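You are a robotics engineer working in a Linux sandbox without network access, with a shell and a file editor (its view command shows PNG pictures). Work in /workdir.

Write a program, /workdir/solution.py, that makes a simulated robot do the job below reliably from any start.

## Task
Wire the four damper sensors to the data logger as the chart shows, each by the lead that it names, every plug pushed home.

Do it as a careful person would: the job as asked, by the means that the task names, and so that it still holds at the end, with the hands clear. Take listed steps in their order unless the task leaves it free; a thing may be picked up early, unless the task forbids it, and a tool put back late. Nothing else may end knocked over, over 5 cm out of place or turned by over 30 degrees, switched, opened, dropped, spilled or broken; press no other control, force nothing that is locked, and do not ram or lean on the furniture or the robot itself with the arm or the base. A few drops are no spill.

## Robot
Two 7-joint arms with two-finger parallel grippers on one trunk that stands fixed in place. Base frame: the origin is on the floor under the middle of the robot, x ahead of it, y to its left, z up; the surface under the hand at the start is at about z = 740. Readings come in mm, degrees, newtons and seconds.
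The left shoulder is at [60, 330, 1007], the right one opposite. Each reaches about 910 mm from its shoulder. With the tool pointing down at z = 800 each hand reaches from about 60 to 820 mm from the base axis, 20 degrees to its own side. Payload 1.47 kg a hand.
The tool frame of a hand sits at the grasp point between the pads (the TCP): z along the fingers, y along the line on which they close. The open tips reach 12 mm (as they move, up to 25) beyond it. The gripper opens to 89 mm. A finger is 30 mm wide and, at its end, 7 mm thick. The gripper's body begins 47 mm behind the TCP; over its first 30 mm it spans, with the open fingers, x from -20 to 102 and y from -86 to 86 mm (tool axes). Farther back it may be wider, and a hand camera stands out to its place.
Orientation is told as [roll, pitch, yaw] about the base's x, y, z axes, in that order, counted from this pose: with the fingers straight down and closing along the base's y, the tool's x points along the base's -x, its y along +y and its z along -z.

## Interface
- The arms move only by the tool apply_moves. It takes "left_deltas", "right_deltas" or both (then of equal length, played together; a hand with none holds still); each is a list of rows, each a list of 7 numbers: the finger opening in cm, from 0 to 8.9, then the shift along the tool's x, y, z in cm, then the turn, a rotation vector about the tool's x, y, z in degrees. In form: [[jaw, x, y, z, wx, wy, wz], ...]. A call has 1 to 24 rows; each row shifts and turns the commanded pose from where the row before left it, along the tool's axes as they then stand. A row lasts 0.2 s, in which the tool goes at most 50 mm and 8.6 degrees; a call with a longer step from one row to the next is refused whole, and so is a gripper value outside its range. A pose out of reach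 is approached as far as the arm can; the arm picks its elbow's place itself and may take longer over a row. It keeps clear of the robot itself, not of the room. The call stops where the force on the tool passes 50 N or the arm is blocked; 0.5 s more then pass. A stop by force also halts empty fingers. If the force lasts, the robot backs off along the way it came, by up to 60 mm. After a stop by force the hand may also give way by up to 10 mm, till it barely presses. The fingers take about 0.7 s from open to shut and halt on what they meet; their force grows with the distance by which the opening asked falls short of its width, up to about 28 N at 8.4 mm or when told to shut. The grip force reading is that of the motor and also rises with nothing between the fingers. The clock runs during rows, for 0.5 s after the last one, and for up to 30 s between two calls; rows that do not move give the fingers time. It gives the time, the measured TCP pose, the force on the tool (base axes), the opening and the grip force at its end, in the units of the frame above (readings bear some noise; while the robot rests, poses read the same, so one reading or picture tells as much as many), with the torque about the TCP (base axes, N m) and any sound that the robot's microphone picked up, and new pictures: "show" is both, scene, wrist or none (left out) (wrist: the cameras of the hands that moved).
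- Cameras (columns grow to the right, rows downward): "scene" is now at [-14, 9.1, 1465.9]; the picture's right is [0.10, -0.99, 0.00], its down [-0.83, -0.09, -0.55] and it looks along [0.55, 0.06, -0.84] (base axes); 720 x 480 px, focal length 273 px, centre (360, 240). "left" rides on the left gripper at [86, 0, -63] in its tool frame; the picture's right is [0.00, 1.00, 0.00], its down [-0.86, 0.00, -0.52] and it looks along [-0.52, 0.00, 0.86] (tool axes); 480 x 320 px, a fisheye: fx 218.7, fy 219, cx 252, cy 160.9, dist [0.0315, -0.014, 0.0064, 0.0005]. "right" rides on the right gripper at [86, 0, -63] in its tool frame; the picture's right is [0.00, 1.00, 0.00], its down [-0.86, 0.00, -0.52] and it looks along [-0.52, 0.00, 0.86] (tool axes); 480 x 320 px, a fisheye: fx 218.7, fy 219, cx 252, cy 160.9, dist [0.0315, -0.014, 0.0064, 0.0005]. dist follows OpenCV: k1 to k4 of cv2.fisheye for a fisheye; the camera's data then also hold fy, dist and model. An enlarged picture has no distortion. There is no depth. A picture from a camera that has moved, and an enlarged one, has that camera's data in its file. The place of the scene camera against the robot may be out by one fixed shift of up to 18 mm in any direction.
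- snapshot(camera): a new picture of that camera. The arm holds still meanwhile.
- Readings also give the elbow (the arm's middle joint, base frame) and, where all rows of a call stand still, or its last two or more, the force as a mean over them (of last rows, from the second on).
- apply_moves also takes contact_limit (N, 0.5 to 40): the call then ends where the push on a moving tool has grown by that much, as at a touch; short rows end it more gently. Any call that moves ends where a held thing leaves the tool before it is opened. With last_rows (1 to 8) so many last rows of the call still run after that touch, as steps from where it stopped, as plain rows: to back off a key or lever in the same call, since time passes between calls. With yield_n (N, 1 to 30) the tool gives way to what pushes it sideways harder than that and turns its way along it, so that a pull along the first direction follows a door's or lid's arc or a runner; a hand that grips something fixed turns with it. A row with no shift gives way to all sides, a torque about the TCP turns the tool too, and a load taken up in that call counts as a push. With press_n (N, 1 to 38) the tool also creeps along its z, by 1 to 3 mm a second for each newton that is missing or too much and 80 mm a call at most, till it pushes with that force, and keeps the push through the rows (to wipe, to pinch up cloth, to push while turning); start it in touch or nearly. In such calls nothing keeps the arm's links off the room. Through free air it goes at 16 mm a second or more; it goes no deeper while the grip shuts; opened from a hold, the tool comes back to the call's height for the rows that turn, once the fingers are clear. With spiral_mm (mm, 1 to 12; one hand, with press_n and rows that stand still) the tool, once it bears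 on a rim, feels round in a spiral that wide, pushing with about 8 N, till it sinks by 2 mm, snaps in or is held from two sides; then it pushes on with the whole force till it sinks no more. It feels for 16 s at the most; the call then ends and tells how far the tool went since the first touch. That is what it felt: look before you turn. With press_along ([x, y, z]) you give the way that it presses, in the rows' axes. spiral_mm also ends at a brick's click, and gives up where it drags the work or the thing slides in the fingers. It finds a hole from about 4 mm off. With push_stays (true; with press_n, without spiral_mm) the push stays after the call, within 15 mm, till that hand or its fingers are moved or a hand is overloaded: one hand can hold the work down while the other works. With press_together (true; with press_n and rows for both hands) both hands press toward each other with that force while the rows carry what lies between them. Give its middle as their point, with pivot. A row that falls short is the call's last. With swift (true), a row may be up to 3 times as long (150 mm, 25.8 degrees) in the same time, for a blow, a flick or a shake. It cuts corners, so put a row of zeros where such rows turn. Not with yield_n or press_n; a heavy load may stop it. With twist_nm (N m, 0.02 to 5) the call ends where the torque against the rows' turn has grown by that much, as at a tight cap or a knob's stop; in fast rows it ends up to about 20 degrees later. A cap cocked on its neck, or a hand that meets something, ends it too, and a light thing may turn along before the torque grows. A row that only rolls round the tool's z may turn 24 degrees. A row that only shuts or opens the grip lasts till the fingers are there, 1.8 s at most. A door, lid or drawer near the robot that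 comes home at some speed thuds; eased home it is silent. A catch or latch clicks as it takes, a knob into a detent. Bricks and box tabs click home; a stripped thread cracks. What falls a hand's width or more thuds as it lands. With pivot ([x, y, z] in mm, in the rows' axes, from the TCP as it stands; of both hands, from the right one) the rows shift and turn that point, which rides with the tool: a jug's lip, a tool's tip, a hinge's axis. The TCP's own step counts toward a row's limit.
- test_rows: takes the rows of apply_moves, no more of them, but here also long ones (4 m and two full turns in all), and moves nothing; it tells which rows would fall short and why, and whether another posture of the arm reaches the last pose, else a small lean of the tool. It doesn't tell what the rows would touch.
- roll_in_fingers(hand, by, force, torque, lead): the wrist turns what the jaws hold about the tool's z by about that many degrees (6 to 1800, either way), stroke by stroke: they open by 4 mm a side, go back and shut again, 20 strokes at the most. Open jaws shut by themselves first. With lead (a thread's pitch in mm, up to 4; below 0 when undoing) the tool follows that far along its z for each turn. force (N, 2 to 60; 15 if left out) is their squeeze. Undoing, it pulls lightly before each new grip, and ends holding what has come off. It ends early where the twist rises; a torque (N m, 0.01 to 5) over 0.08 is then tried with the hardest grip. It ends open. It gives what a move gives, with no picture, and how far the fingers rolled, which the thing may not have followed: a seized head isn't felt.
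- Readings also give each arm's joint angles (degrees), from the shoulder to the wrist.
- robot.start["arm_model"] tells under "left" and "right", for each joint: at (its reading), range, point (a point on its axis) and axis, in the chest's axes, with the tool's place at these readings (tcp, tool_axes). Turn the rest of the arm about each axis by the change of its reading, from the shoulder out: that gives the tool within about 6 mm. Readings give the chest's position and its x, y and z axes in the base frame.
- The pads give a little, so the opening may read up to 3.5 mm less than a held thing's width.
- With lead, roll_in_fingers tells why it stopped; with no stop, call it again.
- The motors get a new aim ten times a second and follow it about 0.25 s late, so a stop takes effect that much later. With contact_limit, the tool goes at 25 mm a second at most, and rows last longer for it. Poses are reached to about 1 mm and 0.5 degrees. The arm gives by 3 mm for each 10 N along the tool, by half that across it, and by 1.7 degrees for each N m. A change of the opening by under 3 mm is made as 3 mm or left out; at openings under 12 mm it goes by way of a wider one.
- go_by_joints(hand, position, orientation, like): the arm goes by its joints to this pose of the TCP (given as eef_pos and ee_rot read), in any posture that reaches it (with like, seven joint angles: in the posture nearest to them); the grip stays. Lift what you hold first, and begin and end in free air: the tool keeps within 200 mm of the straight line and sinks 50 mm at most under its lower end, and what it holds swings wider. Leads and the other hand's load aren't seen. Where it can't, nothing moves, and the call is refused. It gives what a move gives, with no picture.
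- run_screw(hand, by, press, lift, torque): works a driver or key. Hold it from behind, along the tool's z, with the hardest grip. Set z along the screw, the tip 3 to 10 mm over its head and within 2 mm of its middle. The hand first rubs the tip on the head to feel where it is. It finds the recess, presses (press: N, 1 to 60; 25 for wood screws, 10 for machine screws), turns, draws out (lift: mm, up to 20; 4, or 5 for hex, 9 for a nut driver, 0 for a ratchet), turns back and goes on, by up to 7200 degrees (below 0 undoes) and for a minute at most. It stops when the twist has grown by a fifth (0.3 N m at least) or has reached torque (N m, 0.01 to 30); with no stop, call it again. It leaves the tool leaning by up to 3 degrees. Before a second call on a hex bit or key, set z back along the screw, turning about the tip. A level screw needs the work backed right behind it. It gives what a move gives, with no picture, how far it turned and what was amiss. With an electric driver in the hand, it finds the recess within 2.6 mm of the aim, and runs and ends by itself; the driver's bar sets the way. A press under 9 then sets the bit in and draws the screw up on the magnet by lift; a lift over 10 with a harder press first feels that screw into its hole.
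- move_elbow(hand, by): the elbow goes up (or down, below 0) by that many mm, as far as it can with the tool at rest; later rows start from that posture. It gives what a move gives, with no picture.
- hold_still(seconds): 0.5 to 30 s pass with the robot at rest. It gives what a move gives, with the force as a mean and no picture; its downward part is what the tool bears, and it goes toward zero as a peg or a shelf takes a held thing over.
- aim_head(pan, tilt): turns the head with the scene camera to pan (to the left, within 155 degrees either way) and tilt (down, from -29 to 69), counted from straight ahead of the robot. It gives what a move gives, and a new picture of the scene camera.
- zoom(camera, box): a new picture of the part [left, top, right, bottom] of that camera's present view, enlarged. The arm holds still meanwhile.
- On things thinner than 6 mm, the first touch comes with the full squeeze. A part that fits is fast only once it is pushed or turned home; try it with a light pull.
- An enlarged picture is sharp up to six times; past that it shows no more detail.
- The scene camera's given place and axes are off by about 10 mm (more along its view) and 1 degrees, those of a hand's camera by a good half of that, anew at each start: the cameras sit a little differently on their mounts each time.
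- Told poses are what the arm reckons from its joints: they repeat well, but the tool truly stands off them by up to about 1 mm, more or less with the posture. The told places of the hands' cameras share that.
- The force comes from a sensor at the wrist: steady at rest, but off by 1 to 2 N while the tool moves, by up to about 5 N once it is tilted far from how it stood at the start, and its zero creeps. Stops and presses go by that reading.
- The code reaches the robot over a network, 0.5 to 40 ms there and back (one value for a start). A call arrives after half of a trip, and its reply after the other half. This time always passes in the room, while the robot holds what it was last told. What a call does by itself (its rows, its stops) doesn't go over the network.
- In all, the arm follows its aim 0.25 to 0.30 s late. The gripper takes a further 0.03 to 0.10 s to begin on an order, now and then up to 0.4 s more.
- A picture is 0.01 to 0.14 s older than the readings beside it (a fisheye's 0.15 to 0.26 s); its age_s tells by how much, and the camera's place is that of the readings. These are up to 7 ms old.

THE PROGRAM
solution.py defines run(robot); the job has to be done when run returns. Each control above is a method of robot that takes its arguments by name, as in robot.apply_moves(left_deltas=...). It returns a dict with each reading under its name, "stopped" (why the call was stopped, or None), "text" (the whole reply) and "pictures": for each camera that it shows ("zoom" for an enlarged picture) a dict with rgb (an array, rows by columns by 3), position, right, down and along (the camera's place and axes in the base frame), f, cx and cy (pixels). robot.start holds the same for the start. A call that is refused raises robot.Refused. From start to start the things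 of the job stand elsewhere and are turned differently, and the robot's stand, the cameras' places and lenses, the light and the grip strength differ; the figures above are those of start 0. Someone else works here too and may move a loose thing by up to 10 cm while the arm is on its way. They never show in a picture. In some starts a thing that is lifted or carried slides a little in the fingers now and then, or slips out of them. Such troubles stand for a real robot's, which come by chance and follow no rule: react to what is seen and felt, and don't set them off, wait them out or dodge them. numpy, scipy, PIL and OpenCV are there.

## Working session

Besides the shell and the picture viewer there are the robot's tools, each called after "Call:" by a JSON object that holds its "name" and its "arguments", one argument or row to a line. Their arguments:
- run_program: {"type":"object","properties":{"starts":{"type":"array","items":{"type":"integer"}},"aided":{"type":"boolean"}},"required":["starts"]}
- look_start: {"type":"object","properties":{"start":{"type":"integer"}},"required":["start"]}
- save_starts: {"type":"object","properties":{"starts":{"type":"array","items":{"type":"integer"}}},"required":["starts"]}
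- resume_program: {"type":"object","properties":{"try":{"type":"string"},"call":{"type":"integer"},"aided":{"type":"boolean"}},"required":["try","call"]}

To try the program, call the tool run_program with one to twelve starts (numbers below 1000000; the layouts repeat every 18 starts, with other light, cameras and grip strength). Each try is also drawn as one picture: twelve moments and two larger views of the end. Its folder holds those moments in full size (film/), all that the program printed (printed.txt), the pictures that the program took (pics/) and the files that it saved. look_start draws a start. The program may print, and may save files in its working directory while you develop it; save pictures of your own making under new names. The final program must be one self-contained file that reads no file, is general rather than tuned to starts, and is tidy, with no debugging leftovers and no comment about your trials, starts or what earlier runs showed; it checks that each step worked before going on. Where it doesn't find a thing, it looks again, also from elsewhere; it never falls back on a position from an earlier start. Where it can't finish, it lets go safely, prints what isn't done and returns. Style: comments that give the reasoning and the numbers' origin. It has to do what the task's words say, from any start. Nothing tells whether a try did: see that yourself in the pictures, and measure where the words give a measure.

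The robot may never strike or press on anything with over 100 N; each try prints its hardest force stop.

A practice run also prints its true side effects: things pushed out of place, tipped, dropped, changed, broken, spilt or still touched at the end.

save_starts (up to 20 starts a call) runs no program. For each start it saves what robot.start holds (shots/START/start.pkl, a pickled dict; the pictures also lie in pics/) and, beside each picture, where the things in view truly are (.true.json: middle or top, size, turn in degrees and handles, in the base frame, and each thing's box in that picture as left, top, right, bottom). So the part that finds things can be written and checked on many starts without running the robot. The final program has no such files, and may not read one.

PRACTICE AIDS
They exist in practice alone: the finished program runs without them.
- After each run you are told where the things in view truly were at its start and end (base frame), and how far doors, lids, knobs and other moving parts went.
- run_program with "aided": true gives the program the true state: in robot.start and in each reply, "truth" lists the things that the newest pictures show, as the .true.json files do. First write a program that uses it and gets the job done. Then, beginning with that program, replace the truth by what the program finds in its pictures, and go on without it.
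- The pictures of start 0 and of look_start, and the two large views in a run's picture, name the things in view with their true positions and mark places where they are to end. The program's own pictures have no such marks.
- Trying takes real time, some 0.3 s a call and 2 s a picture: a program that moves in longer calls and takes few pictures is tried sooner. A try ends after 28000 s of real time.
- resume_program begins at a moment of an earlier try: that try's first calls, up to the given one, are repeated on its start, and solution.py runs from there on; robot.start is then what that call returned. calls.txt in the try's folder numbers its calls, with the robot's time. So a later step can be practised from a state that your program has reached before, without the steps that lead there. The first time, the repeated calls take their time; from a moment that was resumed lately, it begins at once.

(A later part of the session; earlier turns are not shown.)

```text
      in 4: 1.03 [0.5 0.5 0.2]
      in 3: 1.03 [ 0.9  0.5 -0. ]
      in 5: 1.02 [0.2 0.5 0.1]
      in 2: 1.03 [0.1 0.4 0.1]
      in 6: 0.99 [0.6 0.2 0.1]
      in 7: 1.02 [0.3 0.2 0.3]
      in 1: 0.90 [-0.2  0.2  0.1]
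      in 0: 0.98 [ 0.9 -0.1  0.1]
      seen []
  t 333.5 entered [0, 1, 2, 3, 4, 5, 6, 7] home [0, 1, 2, 3, 4, 5, 6, 7]
all four leads are plugged in and pushed home

start 25: the program ran to its end; ended at 317 s after 299 calls; force stops 0; side effects: none; picture: runs/019_start25/film.png
truly, at the start (base frame, mm): yellow lead middle [456.0, 120.0, 743.0]; yellow plug middle [430.0, 389.0, 747.0], turned -112.0 degrees; yellow plug middle [478.0, -148.0, 747.0], turned -81.0 degrees; blue lead middle [292.0, -59.0, 743.0]; blue plug middle [286.0, 211.0, 747.0], turned -85.0 degrees; blue plug middle [298.0, -328.0, 747.0], turned -95.0 degrees; green lead middle [414.0, -45.0, 743.0]; green plug middle [415.0, 225.0, 747.0], turned -102.0 degrees; green plug middle [399.0, -314.0, 747.0], turned -81.0 degrees; red lead middle [344.0, 63.0, 743.0]; red plug middle [315.0, 332.0, 747.0], turned -79.0 degrees; red plug middle [373.0, -205.0, 747.0], turned -85.0 degrees; wiring chart middle [783.0, -3.0, 923.0], turned -92.0 degrees
truly, at the end (base frame, mm): yellow lead middle [372.0, 178.0, 758.0]; yellow plug middle [493.0, 330.0, 785.0], turned -19.0 degrees; yellow plug middle [493.0, 31.0, 785.0], turned 151.0 degrees; blue lead middle [374.0, 68.0, 762.0]; blue plug middle [493.0, 230.0, 785.0], turned -56.0 degrees; blue plug middle [493.0, -93.0, 785.0], turned 169.0 degrees; green lead middle [378.0, -67.0, 758.0]; green plug middle [493.0, 93.0, 785.0], turned 33.0 degrees; green plug middle [493.0, -230.0, 785.0], turned -160.0 degrees; red lead middle [371.0, -176.0, 759.0]; red plug middle [493.0, -31.0, 785.0], turned 43.0 degrees; red plug middle [493.0, -330.0, 785.0], turned -7.0 degrees
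 4.4 [-7.8 -0.8  2. ] [-0.2  0.8] 0.1  
      push 6.0 [-11.1  -0.5   2. ] [-0.3  0.7] 0.4  
      push 8.5 [-11.2  -0.4   0.2] [0.  0.7] 0.0 snap 
      push 9.4 [-12.9   0.1   0.6] [0.1 0.8] 0.3  
      push 9.5 [-18.7  -0.4   3.1] [0.1 0.8] 0.2  
      push 9.5 [-26.6  -0.4   6. ] [0.1 0.7] 0.4  
      held 0.81 cov 0.00 [-6.4  0.3 23.8] (-1.7) green [ 493.  -229.3  784.4] d 16 yaw -0 pitch -0.8 err [ 0.   0.7 -0.6] tilt 90
    judged 9.3 snap True [-0.6  0.   0.1]
      in 3: 1.02 [0.6 0.1 0.1]
      in 4: 1.05 [0.8 0.5 0.2]
      in 5: 1.00 [0.2 0.4 0.1]
      in 0: 0.98 [ 0.6 -0.7 -0. ]
      in 2: 1.02 [ 0.6 -0.   0.3]
      in 1: 0.86 [ 0.2 -0.   0. ]
      in 6: 0.99 [ 0.5 -0.1  0.1]
      seen [('r', 0.93)]
      loose red [ 369.1 -283.1  747.7] d 141 yaw -32 pitch -0.3 err [-0.9 -0.1  0.7] tilt 90
  t 285.2 entered [0, 1, 2, 3, 4, 5, 6] home [0, 1, 2, 3, 4, 5, 6]
      costs [('r', 7, 28)]
  step red 7 
      seen [('r', 1.06)]
      seen [('r', 1.04)]
      stereo 0.97 red [ 368.7 -282.5  750.6] d 141 yaw -33 pitch -0.3 err [-1.3  0.5  3.6] tilt 90
    grasp s -7.0 jaw 26.0 sweep (0, 0) bite 9.0 in way 0 (plain 0) lack -92 [  0.  -0. -33.]
    gripped 15.1 bite 9.1 27.9
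      held 0.90 cov 0.00 [-8.7 -0.2 19.8] (-2.8) red [ 370.6 -283.8  840.5] d 139 yaw -34 pitch -1.1 err [ 0.6 -0.8 -0.5] tilt 90
    carried [ 0.1  0.2 -0.4] 15.1
      held 0.73 cov 0.00 [-8.4  0.3 20. ] (-6.7) red [ 484.1 -328.8  775.7] d 26 yaw -0 pitch -4.6 err [ 1.1  0.2 -0.3] tilt 94
    touched True [-0.5  0.1 -0.3] tip [ 1.1  1.  -7.1] mouth [ 1.1  0.3 -1.1] 0.85
      push 2.2 [-4.4  1.2  3.3] [-0.1  0.5] 4.8  
      push 3.6 [-7.3  0.1  4.3] [-0.1  0.5] 5.0  
      push 4.1 [-8.7 -0.5  1.1] [-0.3  0.5] 5.5  
      push 5.6 [-13.3  -0.7   2.8] [0.1 0.8] 4.9  
      push 8.2 [-11.5   0.   -2.3] [-0.1  0.9] 5.2 snap 
      push 9.5 [-15.3  -0.2  -0.3] [-0.1  0.9] 4.8  
      push 9.4 [-22.8  -0.7   3.9] [-0.2  0.9] 4.9  
      held 0.78 cov 0.00 [-8.5  0.5 20.5] (-1.9) red [ 493.5 -329.5  784.4] d 16 yaw -0 pitch -0.0 err [ 0.5  0.5 -0.6] tilt 89
    judged 9.5 snap True [-2.7  2.   1.2]
      in 3: 1.02 [0.7 0.3 0.2]
      in 4: 1.06 [0.6 0.7 0.4]
      in 5: 1.01 [0.  0.6 0.1]
      in 0: 0.98 [ 0.5 -0.7  0. ]
      in 2: 1.02 [0.5 0.1 0.1]
      in 1: 0.85 [-0.3  0.1  0. ]
      in 6: 1.00 [0.2 0.  0.2]
      in 7: 1.00 [ 0.5 -1.   0.3]
      seen []
  t 316.5 entered [0, 1, 2, 3, 4, 5, 6, 7] home [0, 1, 2, 3, 4, 5, 6, 7]
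all four leads are plugged in and pushed home

start 46: the program ran to its end; ended at 371 s after 335 calls; force stops 0; side effects: none; picture: runs/019_start46/film.png
truly, at the start (base frame, mm): yellow lead middle [350.0, 98.0, 743.0]; yellow plug middle [360.0, 368.0, 747.0], turned -135.0 degrees; yellow plug middle [347.0, -172.0, 748.0], turned -86.0 degrees; blue lead middle [369.0, 14.0, 743.0]; blue plug middle [422.0, 278.0, 747.0], turned -90.0 degrees; blue plug middle [317.0, -251.0, 747.0], turned -91.0 degrees; green lead middle [417.0, 205.0, 743.0]; green plug middle [402.0, 474.0, 747.0], turned -97.0 degrees; green plug middle [433.0, -64.0, 747.0], turned -75.0 degrees; red lead middle [271.0, 40.0, 743.0]; red plug middle [283.0, 309.0, 747.0], turned -89.0 degrees; red plug middle [260.0, -230.0, 747.0], turned -93.0 degrees; wiring chart middle [701.0, -21.0, 923.0], turned -91.0 degrees
truly, at the end (base frame, mm): yellow lead middle [321.0, 278.0, 762.0]; yellow plug middle [443.0, 430.0, 785.0], turned -65.0 degrees; yellow plug middle [443.0, 131.0, 785.0], turned -155.0 degrees; blue lead middle [329.0, 159.0, 760.0]; blue plug middle [443.0, 330.0, 785.0], turned 81.0 degrees; blue plug middle [443.0, 7.0, 785.0], turned -159.0 degrees; green lead middle [329.0, 50.0, 761.0]; green plug middle [443.0, 193.0, 785.0], turned 82.0 degrees; green plug middle [443.0, -130.0, 785.0], turned -91.0 degrees; red lead middle [320.0, -80.0, 759.0]; red plug middle [443.0, 69.0, 785.0], turned 64.0 degrees; red plug middle [443.0, -230.0, 785.0], turned 127.0 degrees
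.5  0.2  0.8] [-0.1  0.8] -0.1  
      push 9.3 [-10.1  -0.2   1.3] [-0.1  0.6] 0.1 snap 
      push 9.3 [-15.9  -0.1   2.7] [-0.1  0.6] 0.0  
      push 9.3 [-21.5  -0.6   4.3] [-0.1  0.5] 0.2  
      held 0.64 cov 0.00 [-7.   0.2 18.9] (-0.7) green [ 443.9 -129.2  784.7] d 15 yaw -0 pitch 0.9 err [ 0.9  0.8 -1.3] tilt 88
    judged 10.6 snap True [-0.9  0.2  0.1]
      reposture right [  -8.1  -55.1  -10.   144.1   -8.2   90.8 -149. ] [ 251.9 -420.4 1050.2]
      in 3: 1.05 [ 0.  -0.1  0.3]
      in 4: 1.04 [ 0.5 -0.2  0.2]
      in 7: 0.98 [0.1 0.1 0.1]
      in 5: 1.00 [ 0.  -0.1  0.1]
      in 1: 0.96 [ 0.  -0.3  0.1]
      in 2: 1.01 [ 0.  -0.   0.1]
      in 6: 1.01 [ 0.8 -0.2  0.2]
      seen [('y', 0.98)]
      loose yellow [270.8 293.3 747.9] d 188 yaw 21 pitch -0.9 err [-1.2  0.3  0.9] tilt 90
  t 340.2 entered [1, 2, 3, 4, 5, 6, 7] home [1, 2, 3, 4, 5, 6, 7]
      costs [('y', 0, 37)]
  step yellow 0 
      seen [('y', 1.07)]
      seen [('y', 1.11)]
      stereo 1.11 yellow [272.3 294.6 745.5] d 187 yaw 21 pitch -4.4 err [ 0.3  1.6 -1.5] tilt 90
    grasp s -7.0 jaw 26.0 sweep (0, 0) bite 6.1 in way 0 (plain 0) lack -138 [ 0. -0. 21.]
    gripped 14.8 bite 6.6 28.1
      held 1.03 cov 0.00 [-7.2  0.3 20.2] (-4.2) yellow [271.3 293.8 841.1] d 188 yaw 21 pitch -2.0 err [ 0.3  0.8 -1.9] tilt 90
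    carried [ 0.2  0.1 -0.5] 14.8
      held 0.74 cov 0.00 [-6.4  0.2 19.5] (-4.5) yellow [433.5 429.8 776.2] d 25 yaw 0 pitch -1.7 err [ 0.5 -0.2 -0.8] tilt 90
    touched True [-0.3  0.4 -0.5] tip [ 1.6 -0.6 -8. ] mouth [ 1.6 -0.6 -1.3] 0.82
      push 1.5 [-5.5  0.3  5.2] [-0.   0.7] 0.5  
      push 2.6 [-7.7  0.4  2.2] [0.  0.7] 0.9  
      push 3.6 [-11.3   0.8   1.7] [-0.1  0.6] 0.7  
      push 4.1 [-14.7   0.7   0.9] [-0.1  0.7] 0.8  
      push 5.4 [-21.6  -0.4   4.9] [0.2 0.7] 0.6  
      push 9.2 [-14.2  -0.5  -3.5] [-0.   0.8] 0.3 snap 
      push 9.6 [-21.8   1.6   1.4] [-0.1  0.7] 0.6  
      held 0.81 cov 0.00 [-6.6  0.2 19.3] (-3.3) yellow [443.3 429.8 784.1] d 16 yaw 0 pitch -1.7 err [ 0.3 -0.2 -0.9] tilt 90
    judged 9.8 snap True [-3.   0.6  1.6]
      in 3: 1.05 [-0.1 -0.1  0.2]
      in 4: 1.04 [ 0.4 -0.2  0.2]
      in 7: 0.97 [0.1 0.1 0.1]
      in 5: 1.00 [0.2 0.  0.1]
      in 1: 0.96 [ 0.2 -0.2 -0. ]
      in 2: 1.01 [ 0.3 -0.   0. ]
      in 6: 1.00 [0.5 0.2 0.3]
      in 0: 1.02 [ 0.2 -0.3 -0. ]
      seen []
  t 371.1 entered [0, 1, 2, 3, 4, 5, 6, 7] home [0, 1, 2, 3, 4, 5, 6, 7]
all four leads are plugged in and pushed home

start 31: the program ran to its end; ended at 347 s after 317 calls; force stops 0; side effects: none; picture: runs/019_start31/film.png
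truly, at the start (base frame, mm): yellow lead middle [374.0, -135.0, 743.0]; yellow plug middle [371.0, 135.0, 747.0], turned -99.0 degrees; yellow plug middle [378.0, -404.0, 747.0], turned -82.0 degrees; blue lead middle [296.0, 47.0, 743.0]; blue plug middle [347.0, 312.0, 747.0], turned -97.0 degrees; blue plug middle [245.0, -218.0, 747.0], turned -107.0 degrees; green lead middle [395.0, -54.0, 744.0]; green plug middle [418.0, 213.0, 748.0], turned -102.0 degrees; green plug middle [393.0, -323.0, 747.0], turned -84.0 degrees; red lead middle [402.0, 123.0, 743.0]; red plug middle [380.0, 392.0, 747.0], turned -69.0 degrees; red plug middle [422.0, -146.0, 747.0], turned -84.0 degrees; wiring chart middle [730.0, -88.0, 923.0], turned -81.0 degrees
truly, at the end (base frame, mm): yellow lead middle [367.0, 129.0, 777.0]; yellow plug middle [442.0, 329.0, 785.0], turned 94.0 degrees; yellow plug middle [443.0, 31.0, 785.0], turned 122.0 degrees; blue lead middle [325.0, 69.0, 761.0]; blue plug middle [443.0, 230.0, 785.0], turned 15.0 degrees; blue plug middle [443.0, -93.0, 785.0], turned 61.0 degrees; green lead middle [355.0, -33.0, 768.0]; green plug middle [443.0, 93.0, 785.0], turned 41.0 degrees; green plug middle [443.0, -229.0, 785.0], turned 172.0 degrees; red lead middle [366.0, -125.0, 773.0]; red plug middle [443.0, -31.0, 785.0], turned 101.0 degrees; red plug middle [443.0, -329.0, 785.0], turned -83.0 degrees
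h 4.0 [-12.8  -0.1   1.6] [-0.   0.6] -3.3  
      push 5.1 [-17.8  -0.2   2.6] [0.1 0.5] -3.2  
      push 6.6 [-18.    0.4   0.4] [-0.2  0.6] -3.3  
      push 8.9 [-17.5   0.   -1.6] [-0.3  0.6] -3.2 snap 
      push 9.6 [-24.6   0.    2.4] [-0.4  0.6] -3.5  
      held 0.97 cov 0.00 [-2.3  0.1 23.9] (-1.3) yellow [442.1 330.9 784.8] d 19 yaw -0 pitch 0.0 err [ 0.1  0.9 -0.2] tilt 89
    judged 9.5 snap True [-0.7 -0.5 -0.3]
      in 4: 1.04 [0.6 1.7 0. ]
      in 3: 1.03 [0.5 1.6 0.2]
      in 2: 1.03 [0.2 1.5 0.2]
      in 6: 0.99 [0.  0.2 0.1]
      in 7: 1.00 [-0.3 -1.6  0.6]
      in 1: 0.89 [ 0. -0.  0.]
      in 0: 0.97 [ 0.5 -2.8 -0. ]
      seen [('b', 0.96)]
      loose blue [ 236.3 -195.5  746.9] d 224 yaw -95 pitch 2.0 err [-1.7  4.5 -0.1] tilt 90
  t 312.4 entered [0, 1, 2, 3, 4, 6, 7] home [0, 1, 2, 3, 4, 6, 7]
      costs [('b', 5, 44)]
  step blue 5 
      seen [('b', 1.07)]
      seen [('b', 1.06)]
      stereo 1.11 blue [ 238.3 -201.   745.4] d 221 yaw -95 pitch -3.6 err [ 0.3 -1.  -1.6] tilt 90
    grasp s -7.0 jaw 26.0 sweep (0, 0) bite 6.1 in way 0 (plain 0) lack -146 [  0.  -0. -95.]
    gripped 15.2 bite 5.5 28.0
      held 0.73 cov 0.00 [-8.9  0.6 19.7] (-2.3) blue [ 239.4 -200.7  840.1] d 220 yaw -95 pitch -1.0 err [ 1.4 -0.7  0.1] tilt 90
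    carried [ 0.3  0.  -0.6] 14.8
      held 0.93 cov 0.00 [-7.1  0.2 18.9] (-3.2) blue [433.1 -93.4 777.3] d 27 yaw -0 pitch -0.4 err [ 0.1 -0.4  0.3] tilt 90
    touched True [-0.2 -0.2 -0.3] tip [-0.  -1.1 -7.5] mouth [-0.  -0.6 -0.2] 0.95
      push 1.9 [-4.8 -0.7  3.2] [0.3 0.9] 0.1  
      push 2.6 [-8.3  0.1  3.6] [0.3 1.2] 0.4  
      push 4.4 [-11.4   0.5   3. ] [0.3 0.9] 0.5  
      push 4.9 [-14.1  -0.9   2.7] [0.4 1. ] 0.2  
      push 5.1 [-18.3   0.5   3.2] [0.2 1. ] 0.4  
      push 8.7 [-16.1  -0.1   0.2] [0.3 1.1] 0.2 snap 
      push 9.5 [-19.9   1.1   0.4] [0.2 1.1] 0.4  
      push 9.6 [-26.2  -1.6   3.7] [0.2 1.1] 0.2  
      held 0.91 cov 0.00 [-7.1  0.3 19.1] (-3.8) blue [442.6 -92.5 785.5] d 17 yaw 0 pitch -0.3 err [-0.4  0.5  0.5] tilt 90
    judged 9.5 snap True [-2.7 -0.3  1.1]
      in 4: 1.04 [0.5 1.7 0. ]
      in 3: 1.04 [0.5 1.6 0.2]
      in 2: 1.03 [0.2 1.5 0.2]
      in 6: 1.00 [-0.1  0.2  0.2]
      in 7: 1.01 [-0.1 -1.7  0.3]
      in 1: 0.89 [-0.1 -0.2  0. ]
      in 0: 0.97 [ 0.3 -3.2  0. ]
      in 5: 1.00 [ 0.6  1.4 -0.1]
      seen []
  t 346.7 entered [0, 1, 2, 3, 4, 5, 6, 7] home [0, 1, 2, 3, 4, 5, 6, 7]
all four leads are plugged in and pushed home

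start 33: the program ran to its end; ended at 343 s after 326 calls; force stops 0; side effects: none; picture: runs/019_start33/film.png
truly, at the start (base frame, mm): yellow lead middle [376.0, 62.0, 746.0]; yellow plug middle [396.0, 325.0, 747.0], turned -102.0 degrees; yellow plug middle [432.0, -178.0, 748.0], turned -48.0 degrees; blue lead middle [349.0, -148.0, 743.0]; blue plug middle [369.0, 121.0, 747.0], turned 86.0 degrees; blue plug middle [329.0, -417.0, 747.0], turned -91.0 degrees; green lead middle [386.0, -108.0, 745.0]; green plug middle [407.0, 145.0, 748.0], turned -119.0 degrees; green plug middle [438.0, -369.0, 747.0], turned -26.0 degrees; red lead middle [315.0, -60.0, 743.0]; red plug middle [331.0, 209.0, 747.0], turned -89.0 degrees; red plug middle [299.0, -329.0, 747.0], turned -94.0 degrees; wiring chart middle [761.0, 28.0, 923.0], turned -89.0 degrees
truly, at the end (base frame, mm): yellow lead middle [322.0, 124.0, 758.0]; yellow plug middle [443.0, 280.0, 785.0], turned 86.0 degrees; yellow plug middle [443.0, -19.0, 785.0], turned 146.0 degrees; blue lead middle [325.0, 15.0, 760.0]; blue plug middle [443.0, 180.0, 785.0], turned -110.0 degrees; blue plug middle [443.0, -143.0, 785.0], turned 176.0 degrees; green lead middle [327.0, -115.0, 759.0]; green plug middle [443.0, 43.0, 785.0], turned -127.0 degrees; green plug middle [443.0, -280.0, 785.0], turned 176.0 degrees; red lead middle [321.0, -231.0, 759.0]; red plug middle [443.0, -81.0, 785.0], turned 2.0 degrees; red plug middle [443.0, -380.0, 785.0], turned -95.0 degrees
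.6  -0.5] [0.2 1.1] 0.1  
      push 9.4 [-14.6   1.3   0.8] [0.3 1. ] -0.2 snap 
      push 9.3 [-18.2   0.1   0.7] [0.3 1. ] 0.0  
      push 9.3 [-23.6   1.1   3.1] [0.3 1. ] 0.0  
      held 0.91 cov 0.00 [-7.5 -0.2 22.4] (-0.6) green [442.1  43.1 784.6] d 16 yaw 0 pitch 0.9 err [-0.9  0.1 -0.4] tilt 89
    judged 8.7 snap True [-2.7  0.4  1.5]
      in 3: 1.01 [0.9 1.3 0. ]
      in 4: 1.01 [0.6 1.  0. ]
      in 0: 0.89 [ 0.8 -1.3 -0. ]
      in 6: 0.99 [-0.   0.4  0.2]
      in 7: 0.99 [ 0.3 -1.1  0.3]
      in 5: 1.00 [0.5 0.7 0.1]
      in 2: 1.02 [0.6 0.8 0.1]
      seen [('b', 0.89)]
      loose blue [303.4 123.4 747.5] d 154 yaw 36 pitch -1.1 err [-0.6  1.4  0.5] tilt 90
  t 310.9 entered [0, 2, 3, 4, 5, 6, 7] home [0, 2, 3, 4, 5, 6, 7]
      costs [('b', 1, 36)]
  step blue 1 
      seen [('b', 1.01)]
      seen [('b', 0.99)]
      stereo 0.95 blue [301.6 120.8 748.7] d 156 yaw 36 pitch -0.9 err [-2.4 -1.2  1.7] tilt 90
    grasp s -7.0 jaw 26.0 sweep (0, 0) bite 2.3 in way 6 (plain 6) lack -104 [ 0. -0. 36.]
    gripped 15.1 bite 2.3 28.0
      held 0.59 cov 0.01 [-7.5  0.3 22.6] (-9.3) blue [303.  121.9 837.3] d 155 yaw 36 pitch -6.8 err [-0.  -0.1 -1.7] tilt 96
    carried [ 0.1 -0.2  0.2] 15.1
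      held 0.96 cov 0.00 [-7.5  0.1 22.3] (-1.3) blue [433.  179.  777.1] d 25 yaw 0 pitch 0.5 err [ 0.   0.  -0.9] tilt 89
    touched True [-1.   0.3 -0.1] tip [ 2.3 -0.9 -8.1] mouth [ 2.3  0.  -2.1] 0.86
      push 1.7 [-5.2  1.4  4.6] [-0.1  1. ] 6.5  
      push 2.4 [-6.4  0.1  2.5] [0.3 1. ] 6.9  
      push 3.8 [-8.7  0.1  1.5] [0.2 0.8] 6.8  
      push 4.3 [-13.4   0.5   4.4] [0.3 0.9] 6.8  
      push 4.9 [-16.8   0.8   2.8] [-0.   0.8] 6.7  
      push 5.5 [-20.    0.1   2.3] [0.1 0.9] 6.6  
      push 9.7 [-16.8  -0.1  -1.7] [0.4 0.8] 6.6 snap 
      push 9.7 [-24.2   0.9   2.4] [0.3 0.8] 6.6  
      held 0.88 cov 0.00 [-7.7 -0.1 22.5] (-3.2) blue [442.8 180.1 783.5] d 15 yaw -0 pitch -0.4 err [-0.2  0.1 -1.5] tilt 90
    judged 9.8 snap True [-2.6  0.5  1.4]
      reposture left [ -14.6  -55.2   -6.1  144.6   -5.2   90.3 -153.2] [ 249.9  419.7 1050.5]
      in 3: 1.01 [0.9 1.4 0.2]
      in 4: 1.01 [ 0.8  0.9 -0.1]
      in 0: 0.89 [ 0.9 -1.3 -0. ]
      in 6: 0.99 [-0.1  0.3  0.2]
      in 7: 1.00 [ 0.2 -1.1  0.4]
      in 5: 0.99 [0.4 0.9 0. ]
      in 2: 1.02 [0.6 0.8 0.1]
      in 1: 0.90 [0.5 0.  0.1]
      seen []
  t 342.6 entered [0, 1, 2, 3, 4, 5, 6, 7] home [0, 1, 2, 3, 4, 5, 6, 7]
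all four leads are plugged in and pushed home

start 34: the program ran to its end; ended at 353 s after 319 calls; force stops 0; side effects: none; picture: runs/019_start34/film.png
truly, at the start (base frame, mm): yellow lead middle [394.0, -223.0, 744.0]; yellow plug middle [334.0, 40.0, 748.0], turned -74.0 degrees; yellow plug middle [435.0, -489.0, 747.0], turned -18.0 degrees; blue lead middle [366.0, -92.0, 743.0]; blue plug middle [358.0, 178.0, 747.0], turned -39.0 degrees; blue plug middle [367.0, -362.0, 747.0], turned -120.0 degrees; green lead middle [394.0, 0.0, 743.0]; green plug middle [359.0, 267.0, 747.0], turned -89.0 degrees; green plug middle [428.0, -267.0, 747.0], turned -72.0 degrees; red lead middle [281.0, -158.0, 743.0]; red plug middle [293.0, 111.0, 747.0], turned -89.0 degrees; red plug middle [269.0, -428.0, 747.0], turned -93.0 degrees; wiring chart middle [750.0, -112.0, 923.0], turned -91.0 degrees
truly, at the end (base frame, mm): yellow lead middle [327.0, 61.0, 760.0]; yellow plug middle [443.0, 230.0, 785.0], turned -90.0 degrees; yellow plug middle [443.0, -69.0, 785.0], turned 98.0 degrees; blue lead middle [325.0, -31.0, 760.0]; blue plug middle [443.0, 130.0, 785.0], turned -2.0 degrees; blue plug middle [443.0, -193.0, 785.0], turned -175.0 degrees; green lead middle [328.0, -167.0, 758.0]; green plug middle [443.0, -7.0, 785.0], turned 41.0 degrees; green plug middle [443.0, -330.0, 785.0], turned 101.0 degrees; red lead middle [321.0, -279.0, 761.0]; red plug middle [443.0, -131.0, 785.0], turned -32.0 degrees; red plug middle [443.0, -430.0, 786.0], turned -2.0 degrees
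2.9] [0.2 0.6] 0.5  
      push 6.1 [-10.1  -0.9  -0.5] [0.2 0.6] 0.1  
      push 8.9 [-10.3   0.6   0.3] [0.2 0.5] 0.0 snap 
      push 9.3 [-14.   -1.1   0.8] [0.2 0.5] 0.3  
      push 9.3 [-20.7   0.4   4.7] [0.2 0.5] 0.3  
      held 0.73 cov 0.00 [-8.6  0.1 20.3] (-1.5) yellow [443.4 230.  783.8] d 15 yaw 1 pitch -0.5 err [ 0.4  0.  -1.2] tilt 90
    judged 9.2 snap True [-2.7  1.7  2.1]
      in 3: 1.03 [0.1 0.9 0. ]
      in 4: 1.03 [0.5 0.7 0. ]
      in 2: 1.06 [-0.1  0.5  0.1]
      in 5: 1.03 [0.3 0.9 0.3]
      in 6: 1.05 [0.1 0.1 0.2]
      in 1: 0.90 [0.  0.  0.2]
      in 0: 0.98 [ 0.1 -1.1 -0. ]
      seen [('r', 1.03), ('r', 0.17)]
      loose red [ 266.4 -475.   748.1] d 191 yaw -60 pitch -2.0 err [-3.6  1.   1.1] tilt 90
  t 320.6 entered [0, 1, 2, 3, 4, 5, 6] home [0, 1, 2, 3, 4, 5, 6]
      costs [('r', 7, 38)]
  step red 7 
      seen [('r', 1.09)]
      seen [('r', 1.08)]
      stereo 1.10 red [ 268.8 -474.2  746.6] d 189 yaw -59 pitch -2.7 err [-1.2  1.8 -0.4] tilt 90
    grasp s -7.0 jaw 26.0 sweep (0, 0) bite 6.1 in way 0 (plain 0) lack -125 [  0.  -0. -59.]
    gripped 14.8 bite 6.2 27.8
      held 1.04 cov 0.00 [-6.8 -0.1 23.3] (-11.9) red [ 268.3 -473.5  837.1] d 189 yaw -59 pitch -11.2 err [-1.7  1.5  0.1] tilt 102
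    carried [ 0.2  0.4 -0.4] 15.1
      held 0.87 cov 0.00 [-7.8 -0.3 23.9] (-3.2) red [ 432.6 -429.6  775.3] d 25 yaw -0 pitch -1.6 err [-0.4 -0.6  0.3] tilt 92
    touched True [ 0.   0.5 -0.4] tip [ 1.8  0.  -8.9] mouth [ 1.8 -0.2 -1.1] 0.79
      push 1.9 [-3.1  0.   2. ] [-0.1  0.7] 11.0  
      push 3.1 [-6.6  0.   3.9] [-0.1  0.7] 11.2  
      push 4.6 [-10.2   0.1   2.9] [-0.2  0.7] 11.0  
      push 6.1 [-12.3  -0.5   1.9] [0.1 0.8] 11.3  
      push 10.6 [-8.5 -0.1 -0.5] [-0.2  2.1] 10.7  
      push 11.2 [-12.7  -0.4   0.3] [-0.2  2. ] 11.1 snap 
      push 12.1 [-17.8  -0.4   2. ] [-0.1  1.9] 10.9  
      push 12.1 [-23.   -0.5   3.2] [-0.1  1.8] 11.2  
      held 0.91 cov 0.00 [-5.3 -0.  24.7] (-1.6) red [ 442.2 -429.7  785.3] d 16 yaw -0 pitch 1.5 err [-0.8  0.3 -0.7] tilt 89
    judged 9.6 snap True [-2.   0.5 -0.1]
      in 3: 1.03 [0.  0.9 0. ]
      in 4: 1.03 [0.6 0.7 0. ]
      in 2: 1.05 [ 0.   0.6 -0. ]
      in 5: 1.02 [0.4 1.  0.2]
      in 6: 1.05 [0.2 0.2 0.1]
      in 1: 0.90 [0.  0.2 0.1]
      in 0: 0.98 [ 0.  -0.9  0.1]
      in 7: 1.03 [ 0.8 -1.   0.1]
      seen []
  t 352.6 entered [0, 1, 2, 3, 4, 5, 6, 7] home [0, 1, 2, 3, 4, 5, 6, 7]
all four leads are plugged in and pushed home

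start 35: the program ran to its end; ended at 338 s after 312 calls; force stops 0; side effects: none; picture: runs/019_start35/film.png
truly, at the start (base frame, mm): yellow lead middle [504.0, -93.0, 743.0]; yellow plug middle [511.0, 177.0, 747.0], turned -101.0 degrees; yellow plug middle [498.0, -362.0, 747.0], turned -85.0 degrees; blue lead middle [401.0, -36.0, 743.0]; blue plug middle [389.0, 234.0, 747.0], turned -84.0 degrees; blue plug middle [412.0, -305.0, 747.0], turned -94.0 degrees; green lead middle [561.0, -41.0, 743.0]; green plug middle [585.0, 228.0, 747.0], turned -105.0 degrees; green plug middle [537.0, -310.0, 747.0], turned -84.0 degrees; red lead middle [461.0, 26.0, 743.0]; red plug middle [459.0, 295.0, 747.0], turned -86.0 degrees; red plug middle [464.0, -244.0, 747.0], turned -90.0 degrees
truly, at the end (base frame, mm): yellow lead middle [474.0, 121.0, 758.0]; yellow plug middle [593.0, 280.0, 785.0], turned -139.0 degrees; yellow plug middle [593.0, -19.0, 785.0], turned -180.0 degrees; blue lead middle [474.0, 22.0, 763.0]; blue plug middle [593.0, 180.0, 785.0], turned 152.0 degrees; blue plug middle [593.0, -142.0, 785.0], turned 169.0 degrees; green lead middle [477.0, -117.0, 758.0]; green plug middle [593.0, 43.0, 785.0], turned 71.0 degrees; green plug middle [593.0, -280.0, 785.0], turned 158.0 degrees; red lead middle [470.0, -227.0, 759.0]; red plug middle [593.0, -81.0, 785.0], turned 27.0 degrees; red plug middle [593.0, -379.0, 785.0], turned 164.0 degrees
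2.9] [0.1 1. ] 0.1  
      push 8.0 [-9.1  0.5  1.7] [0.3 0.9] 0.2  
      push 9.4 [-11.    0.1   0.8] [0.2 0.9] 0.1 snap 
      push 9.5 [-17.3   1.8   2.3] [0.1 0.9] 0.2  
      push 9.5 [-23.8   1.5   5.1] [0.1 0.8] 0.1  
      held 0.56 cov 0.00 [-8.3  0.  18.7] (-2.0) blue [593.4 179.5 785.3] d 16 yaw 0 pitch -0.8 err [ 0.4 -0.5  0.3] tilt 90
    judged 9.0 snap True [-2.7  0.2  1.7]
      in 3: 1.02 [ 0.7 -0.2  0.2]
      in 4: 1.03 [ 0.7 -0.5  0.1]
      in 5: 1.02 [ 0.9  0.7 -0. ]
      in 7: 0.97 [-0.1  1.1  0.1]
      in 2: 1.00 [ 0.9 -0.5  0.1]
      in 6: 0.98 [0.1 0.3 0.4]
      in 1: 0.89 [0.7 0.3 0.2]
      seen [('y', 0.95)]
      loose yellow [542.4 277.3 747.5] d 67 yaw 36 pitch -0.2 err [0.4 2.3 0.5] tilt 90
  t 303.4 entered [1, 2, 3, 4, 5, 6, 7] home [1, 2, 3, 4, 5, 6, 7]
      costs [('y', 0, 13)]
  step yellow 0 
      seen [('y', 1.14)]
      seen [('y', 1.12)]
      stereo 1.08 yellow [541.9 272.9 750. ] d 67 yaw 37 pitch -1.7 err [-0.1 -2.1  3. ] tilt 90
    grasp s -7.0 jaw 26.0 sweep (0, 0) bite 8.4 in way 0 (plain 0) lack -16 [ 0. -0. 37.]
    gripped 14.8 bite 8.2 27.7
      held 0.90 cov 0.00 [-8.7 -0.2 19.3] (0.2) yellow [543.7 274.  841. ] d 66 yaw 37 pitch -0.8 err [ 0.7 -1.  -0. ] tilt 90
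    carried [ 0.4 -0.2  0.1] 14.8
      held 1.01 cov 0.00 [-8.5 -0.1 18.9] (-1.5) yellow [583.8 282.2 777. ] d 26 yaw 0 pitch -0.9 err [ 0.8 -0.8 -0. ] tilt 90
    touched True [-0.4 -0.2  0. ] tip [ 1.4  0.2 -7.6] mouth [ 1.4 -2.6 -0.1] 0.86
      push 1.7 [-4.4  0.7  2.5] [0.1 0.6] 0.1  
      push 2.6 [-9.9  0.6  4.6] [0.1 0.6] 0.4  
      push 4.0 [-12.4   0.4   4.1] [-0.1  0.5] 0.4  
      push 4.4 [-15.2   0.2   3. ] [0.1 0.6] 0.4  
      push 5.0 [-19.8   0.9   4.1] [0.2 0.6] 0.4  
      push 9.0 [-15.2   0.5  -0.8] [0.  0.7] 0.0 snap 
      push 9.5 [-21.7   0.3   2.3] [0.  0.6] 0.1  
      held 0.93 cov 0.00 [-8.6  0.1 18.7] (-2.3) yellow [593.3 279.7 785.3] d 16 yaw -0 pitch -1.0 err [ 0.3 -0.3  0.3] tilt 90
    judged 9.5 snap True [-2.9 -0.3  1.6]
      reposture left [ -11.6  -55.6   -8.4  144.7   -6.6   90.5 -151.6] [ 249.3  420.5 1049.4]
      in 3: 1.02 [ 0.9 -0.1  0.1]
      in 4: 1.02 [ 0.8 -0.6  0.1]
      in 5: 1.02 [0.4 0.4 0.3]
      in 7: 0.96 [0.1 0.9 0. ]
      in 2: 1.00 [ 0.6 -0.6  0.1]
      in 6: 0.98 [0.2 0.2 0.2]
      in 1: 0.90 [0.5 0.3 0.2]
      in 0: 0.96 [0.9 0.7 0.2]
      seen []
  t 337.5 entered [0, 1, 2, 3, 4, 5, 6, 7] home [0, 1, 2, 3, 4, 5, 6, 7]
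all four leads are plugged in and pushed home

start 42: the program ran to its end; ended at 404 s after 363 calls; force stops 0; side effects: none; picture: runs/019_start42/film.png
truly, at the start (base frame, mm): yellow lead middle [496.0, 78.0, 744.0]; yellow plug middle [498.0, 346.0, 747.0], turned -119.0 degrees; yellow plug middle [500.0, -190.0, 747.0], turned -32.0 degrees; blue lead middle [339.0, -57.0, 743.0]; blue plug middle [369.0, 211.0, 747.0], turned -93.0 degrees; blue plug middle [307.0, -325.0, 747.0], turned -104.0 degrees; green lead middle [474.0, 5.0, 743.0]; green plug middle [485.0, 273.0, 747.0], turned -98.0 degrees; green plug middle [470.0, -262.0, 747.0], turned -79.0 degrees; red lead middle [384.0, 60.0, 743.0]; red plug middle [383.0, 329.0, 747.0], turned -89.0 degrees; red plug middle [382.0, -210.0, 747.0], turned -90.0 degrees; wiring chart middle [799.0, 59.0, 923.0], turned -83.0 degrees
truly, at the end (base frame, mm): yellow lead middle [373.0, 226.0, 759.0]; yellow plug middle [493.0, 380.0, 784.0], turned 9.0 degrees; yellow plug middle [493.0, 81.0, 785.0], turned 92.0 degrees; blue lead middle [375.0, 117.0, 760.0]; blue plug middle [493.0, 280.0, 785.0], turned -164.0 degrees; blue plug middle [493.0, -43.0, 785.0], turned 130.0 degrees; green lead middle [377.0, -20.0, 758.0]; green plug middle [493.0, 143.0, 785.0], turned 78.0 degrees; green plug middle [493.0, -180.0, 784.0], turned 107.0 degrees; red lead middle [373.0, -121.0, 759.0]; red plug middle [493.0, 19.0, 785.0], turned 44.0 degrees; red plug middle [493.0, -280.0, 785.0], turned -136.0 degrees
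] 4.6  
      push 9.5 [-9.1 -0.5 -2.7] [0.2 0.1] 4.4 snap 
      push 9.7 [-15.    0.9   1.2] [0.2 0.1] 4.6  
      push 9.7 [-21.4   1.5   4.6] [0.2 0. ] 4.9  
      held 0.83 cov 0.00 [-8.9  0.2 23. ] (-2.5) green [492.7 143.5 784.7] d 16 yaw 1 pitch -0.9 err [-0.3  0.5 -0.3] tilt 90
    judged 9.9 snap True [-2.2 -0.3 -1.4]
      in 3: 1.02 [ 0.5 -0.1  0.2]
      in 4: 1.04 [ 0.8 -0.6  0.1]
      in 6: 0.95 [-0.1  0.1  0.3]
      in 7: 1.01 [0.4 0.1 0.1]
      in 5: 0.99 [ 0.3 -0.2  0.2]
      in 0: 1.03 [-0.1 -0.5  0.2]
      in 2: 1.03 [ 0.6 -0.1  0.1]
      seen [('b', 0.91)]
      loose blue [370.7 220.9 747.6] d 138 yaw 34 pitch 1.0 err [-1.3 -0.1  0.6] tilt 90
  t 371.0 entered [0, 2, 3, 4, 5, 6, 7] home [0, 2, 3, 4, 5, 6, 7]
      costs [('b', 1, 27)]
  step blue 1 
      seen [('b', 1.08)]
      seen [('b', 1.08)]
      stereo 0.96 blue [369.8 220.6 750.7] d 139 yaw 34 pitch -1.2 err [-2.2 -0.4  3.7] tilt 90
    grasp s -7.0 jaw 26.0 sweep (0, 0) bite 9.0 in way 0 (plain 0) lack -89 [ 0. -0. 34.]
    gripped 15.1 bite 8.1 27.9
      held 0.43 cov 0.00 [-9.2 -0.3 19.7] (-1.1) blue [371.7 221.9 840.5] d 137 yaw 34 pitch -0.5 err [-0.3 -0.1  0.5] tilt 90
    carried [ 0.1 -0.2  0. ] 15.1
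      held 0.67 cov 0.00 [-8.9  0.1 20.1] (-1.5) blue [482.9 280.9 776.4] d 25 yaw 1 pitch -0.5 err [-0.1 -0.1 -0.6] tilt 89
    touched True [-1.  -0.2  0. ] tip [ 1.7  0.9 -8.4] mouth [ 1.7  0.1 -0.8] 1.03
      push 1.6 [-4.8  0.7  3.6] [-0.1  0.9] 0.0  
      push 2.5 [-8.4  0.5  4.8] [0.1 1. ] 0.2  
      push 3.8 [-10.7  -0.1   2.9] [-0.   0.9] 0.1  
      push 4.3 [-13.6   0.3   2.9] [-0.1  0.8] 0.2  
      push 5.1 [-17.4   0.2   2.9] [0.1 0.8] 0.2  
      push 8.3 [-16.5   0.    0.9] [0.2 0.9] 0.2 snap 
      push 9.3 [-19.3   0.    0.3] [0.  1.1] 0.1  
      push 9.3 [-26.2   0.    3.8] [-0.  1.] 0.2  
      held 0.71 cov 0.00 [-9.5  0.4 20.2] (-1.7) blue [492.8 280.6 784.8] d 15 yaw 1 pitch -0.7 err [-0.2  0.6 -0.2] tilt 90
    judged 9.9 snap True [-3.6  0.1  1.1]
      reposture left [  -5.1  -56.5  -12.3  144.6   -9.8   91.3 -147.3] [ 248.6  421.3 1048.6]
      in 3: 1.02 [ 0.8 -0.1  0.1]
      in 4: 1.03 [ 1.  -0.3  0. ]
      in 6: 0.96 [ 0.1 -0.   0.2]
      in 7: 1.00 [0.4 0.1 0.2]
      in 5: 0.99 [ 0.6 -0.   0.1]
      in 0: 1.02 [ 0.2 -0.5  0.2]
      in 2: 1.04 [ 0.6 -0.2  0.2]
      in 1: 0.87 [ 0.3 -0.1 -0.1]
      seen []
  t 404.3 entered [0, 1, 2, 3, 4, 5, 6, 7] home [0, 1, 2, 3, 4, 5, 6, 7]
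all four leads are plugged in and pushed home

start 45: the program ran to its end; ended at 439 s after 377 calls; force stops 0; side effects: none; picture: runs/019_start45/film.png
truly, at the start (base frame, mm): yellow lead middle [522.0, 6.0, 744.0]; yellow plug middle [511.0, 273.0, 747.0], turned -116.0 degrees; yellow plug middle [541.0, -259.0, 748.0], turned -79.0 degrees; blue lead middle [328.0, -119.0, 743.0]; blue plug middle [325.0, 151.0, 747.0], turned -86.0 degrees; blue plug middle [329.0, -388.0, 747.0], turned -96.0 degrees; green lead middle [519.0, -111.0, 743.0]; green plug middle [483.0, 153.0, 747.0], turned -94.0 degrees; green plug middle [545.0, -375.0, 747.0], turned -76.0 degrees; red lead middle [469.0, -198.0, 743.0]; red plug middle [417.0, 67.0, 747.0], turned -75.0 degrees; red plug middle [521.0, -462.0, 747.0], turned -80.0 degrees; wiring chart middle [845.0, 1.0, 923.0], turned -87.0 degrees
truly, at the end (base frame, mm): yellow lead middle [423.0, 75.0, 759.0]; yellow plug middle [542.0, 230.0, 786.0], turned 179.0 degrees; yellow plug middle [543.0, -69.0, 785.0], turned -157.0 degrees; blue lead middle [424.0, -31.0, 762.0]; blue plug middle [543.0, 130.0, 785.0], turned 147.0 degrees; blue plug middle [543.0, -193.0, 785.0], turned -177.0 degrees; green lead middle [426.0, -165.0, 758.0]; green plug middle [543.0, -7.0, 785.0], turned 51.0 degrees; green plug middle [543.0, -330.0, 785.0], turned -149.0 degrees; red lead middle [421.0, -280.0, 760.0]; red plug middle [543.0, -131.0, 785.0], turned -1.0 degrees; red plug middle [543.0, -430.0, 786.0], turned 4.0 degrees
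9.2  2.9  2.6] [0.4 0.5] 0.2  
      push 9.0 [-9.2  1.2  0.1] [0.5 0.4] 0.5 snap 
      push 9.5 [-12.6   2.    1.2] [0.6 0.4] 0.1  
      push 9.6 [-17.7   4.    2.3] [0.5 0.5] 0.4  
      push 9.5 [-22.    3.9   2.3] [0.5 0.4] 0.6  
      held 0.96 cov 0.00 [-7.6  0.3 19.3] (-2.6) green [543.   -5.9 784.5] d 16 yaw 0 pitch -1.3 err [-0.   1.1 -0.5] tilt 90
    judged 9.8 snap True [-0.8  0.4  0.3]
      reposture left [ -16.2  -54.6   -5.6  144.7   -4.4   90.  -154.4] [ 250.4  421.1 1048.5]
      in 3: 1.03 [ 0.7 -0.7  0.1]
      in 4: 1.03 [ 0.5 -0.9  0.1]
      in 5: 1.03 [ 0.3 -0.1  0.2]
      in 6: 1.02 [0.5 0.1 0.1]
      in 7: 0.99 [0.9 0.8 0. ]
      in 0: 0.98 [0.7 1.2 0.1]
      in 2: 1.04 [ 0.6 -0.8  0.1]
      seen [('b', 0.97)]
      loose blue [325.4 133.4 747.6] d 235 yaw 64 pitch -0.4 err [-0.6 -0.6  0.6] tilt 90
  t 404.6 entered [0, 2, 3, 4, 5, 6, 7] home [0, 2, 3, 4, 5, 6, 7]
      costs [('b', 1, 46)]
  step blue 1 
      seen [('b', 1.02)]
      seen [('b', 1.05)]
      stereo 1.03 blue [325.8 133.5 747.8] d 234 yaw 64 pitch -1.3 err [-0.2 -0.5  0.8] tilt 90
    grasp s -7.0 jaw 26.0 sweep (0, 0) bite 6.1 in way 0 (plain 0) lack -168 [ 0. -0. 64.]
    gripped 15.3 bite 5.8 28.0
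      held 0.66 cov 0.00 [-7.8  1.2 20.5] (-1.8) blue [325.8 134.7 839. ] d 234 yaw 64 pitch -1.4 err [-0.2  0.7 -1. ] tilt 90
    carried [-0.3  0.2  0.1] 15.3
      held 0.70 cov 0.00 [-8.4  0.1 20.6] (-4.6) blue [534.2 129.5 776.5] d 26 yaw 0 pitch -2.0 err [ 1.2  0.5 -1.5] tilt 90
    touched True [-0.5  0.2  0.2] tip [ 1.1 -0.5 -7.6] mouth [ 1.1  0.6 -1.4] 0.98
      push 2.7 [-2.8  0.4  2.5] [0.1 1.1] 0.0  
      push 3.8 [-6.1  1.4  3.2] [0.2 1. ] 0.2  
      push 4.6 [-7.9  0.1  2.4] [0.3 1. ] 0.5  
      push 6.6 [-10.    1.    1.8] [0. 1.] 0.0  
      push 9.4 [-9.6 -0.3 -0.2] [0.4 1. ] 0.1 snap 
      push 9.6 [-16.    0.9   2.9] [0.4 0.9] 0.2  
      push 9.6 [-21.5   1.1   4.3] [0.3 1. ] 0.5  
      held 0.75 cov 0.00 [-7.9  0.3 20.3] (-2.5) blue [543.3 131.2 784.2] d 17 yaw -0 pitch -1.1 err [ 0.3  1.2 -0.8] tilt 89
    judged 9.1 snap True [-2.7 -0.3 -1.2]
      in 3: 1.03 [ 0.7 -0.6  0.2]
      in 4: 1.03 [-0.  -0.8  0.3]
      in 5: 1.04 [ 0.3 -0.2  0.3]
      in 6: 1.02 [0.5 0.2 0. ]
      in 7: 0.98 [ 0.9  0.9 -0.1]
      in 0: 0.98 [0.7 1.2 0. ]
      in 2: 1.04 [ 0.6 -0.8  0.1]
      in 1: 0.91 [0.6 0.2 0.1]
      seen []
  t 438.9 entered [0, 1, 2, 3, 4, 5, 6, 7] home [0, 1, 2, 3, 4, 5, 6, 7]
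all four leads are plugged in and pushed home
```

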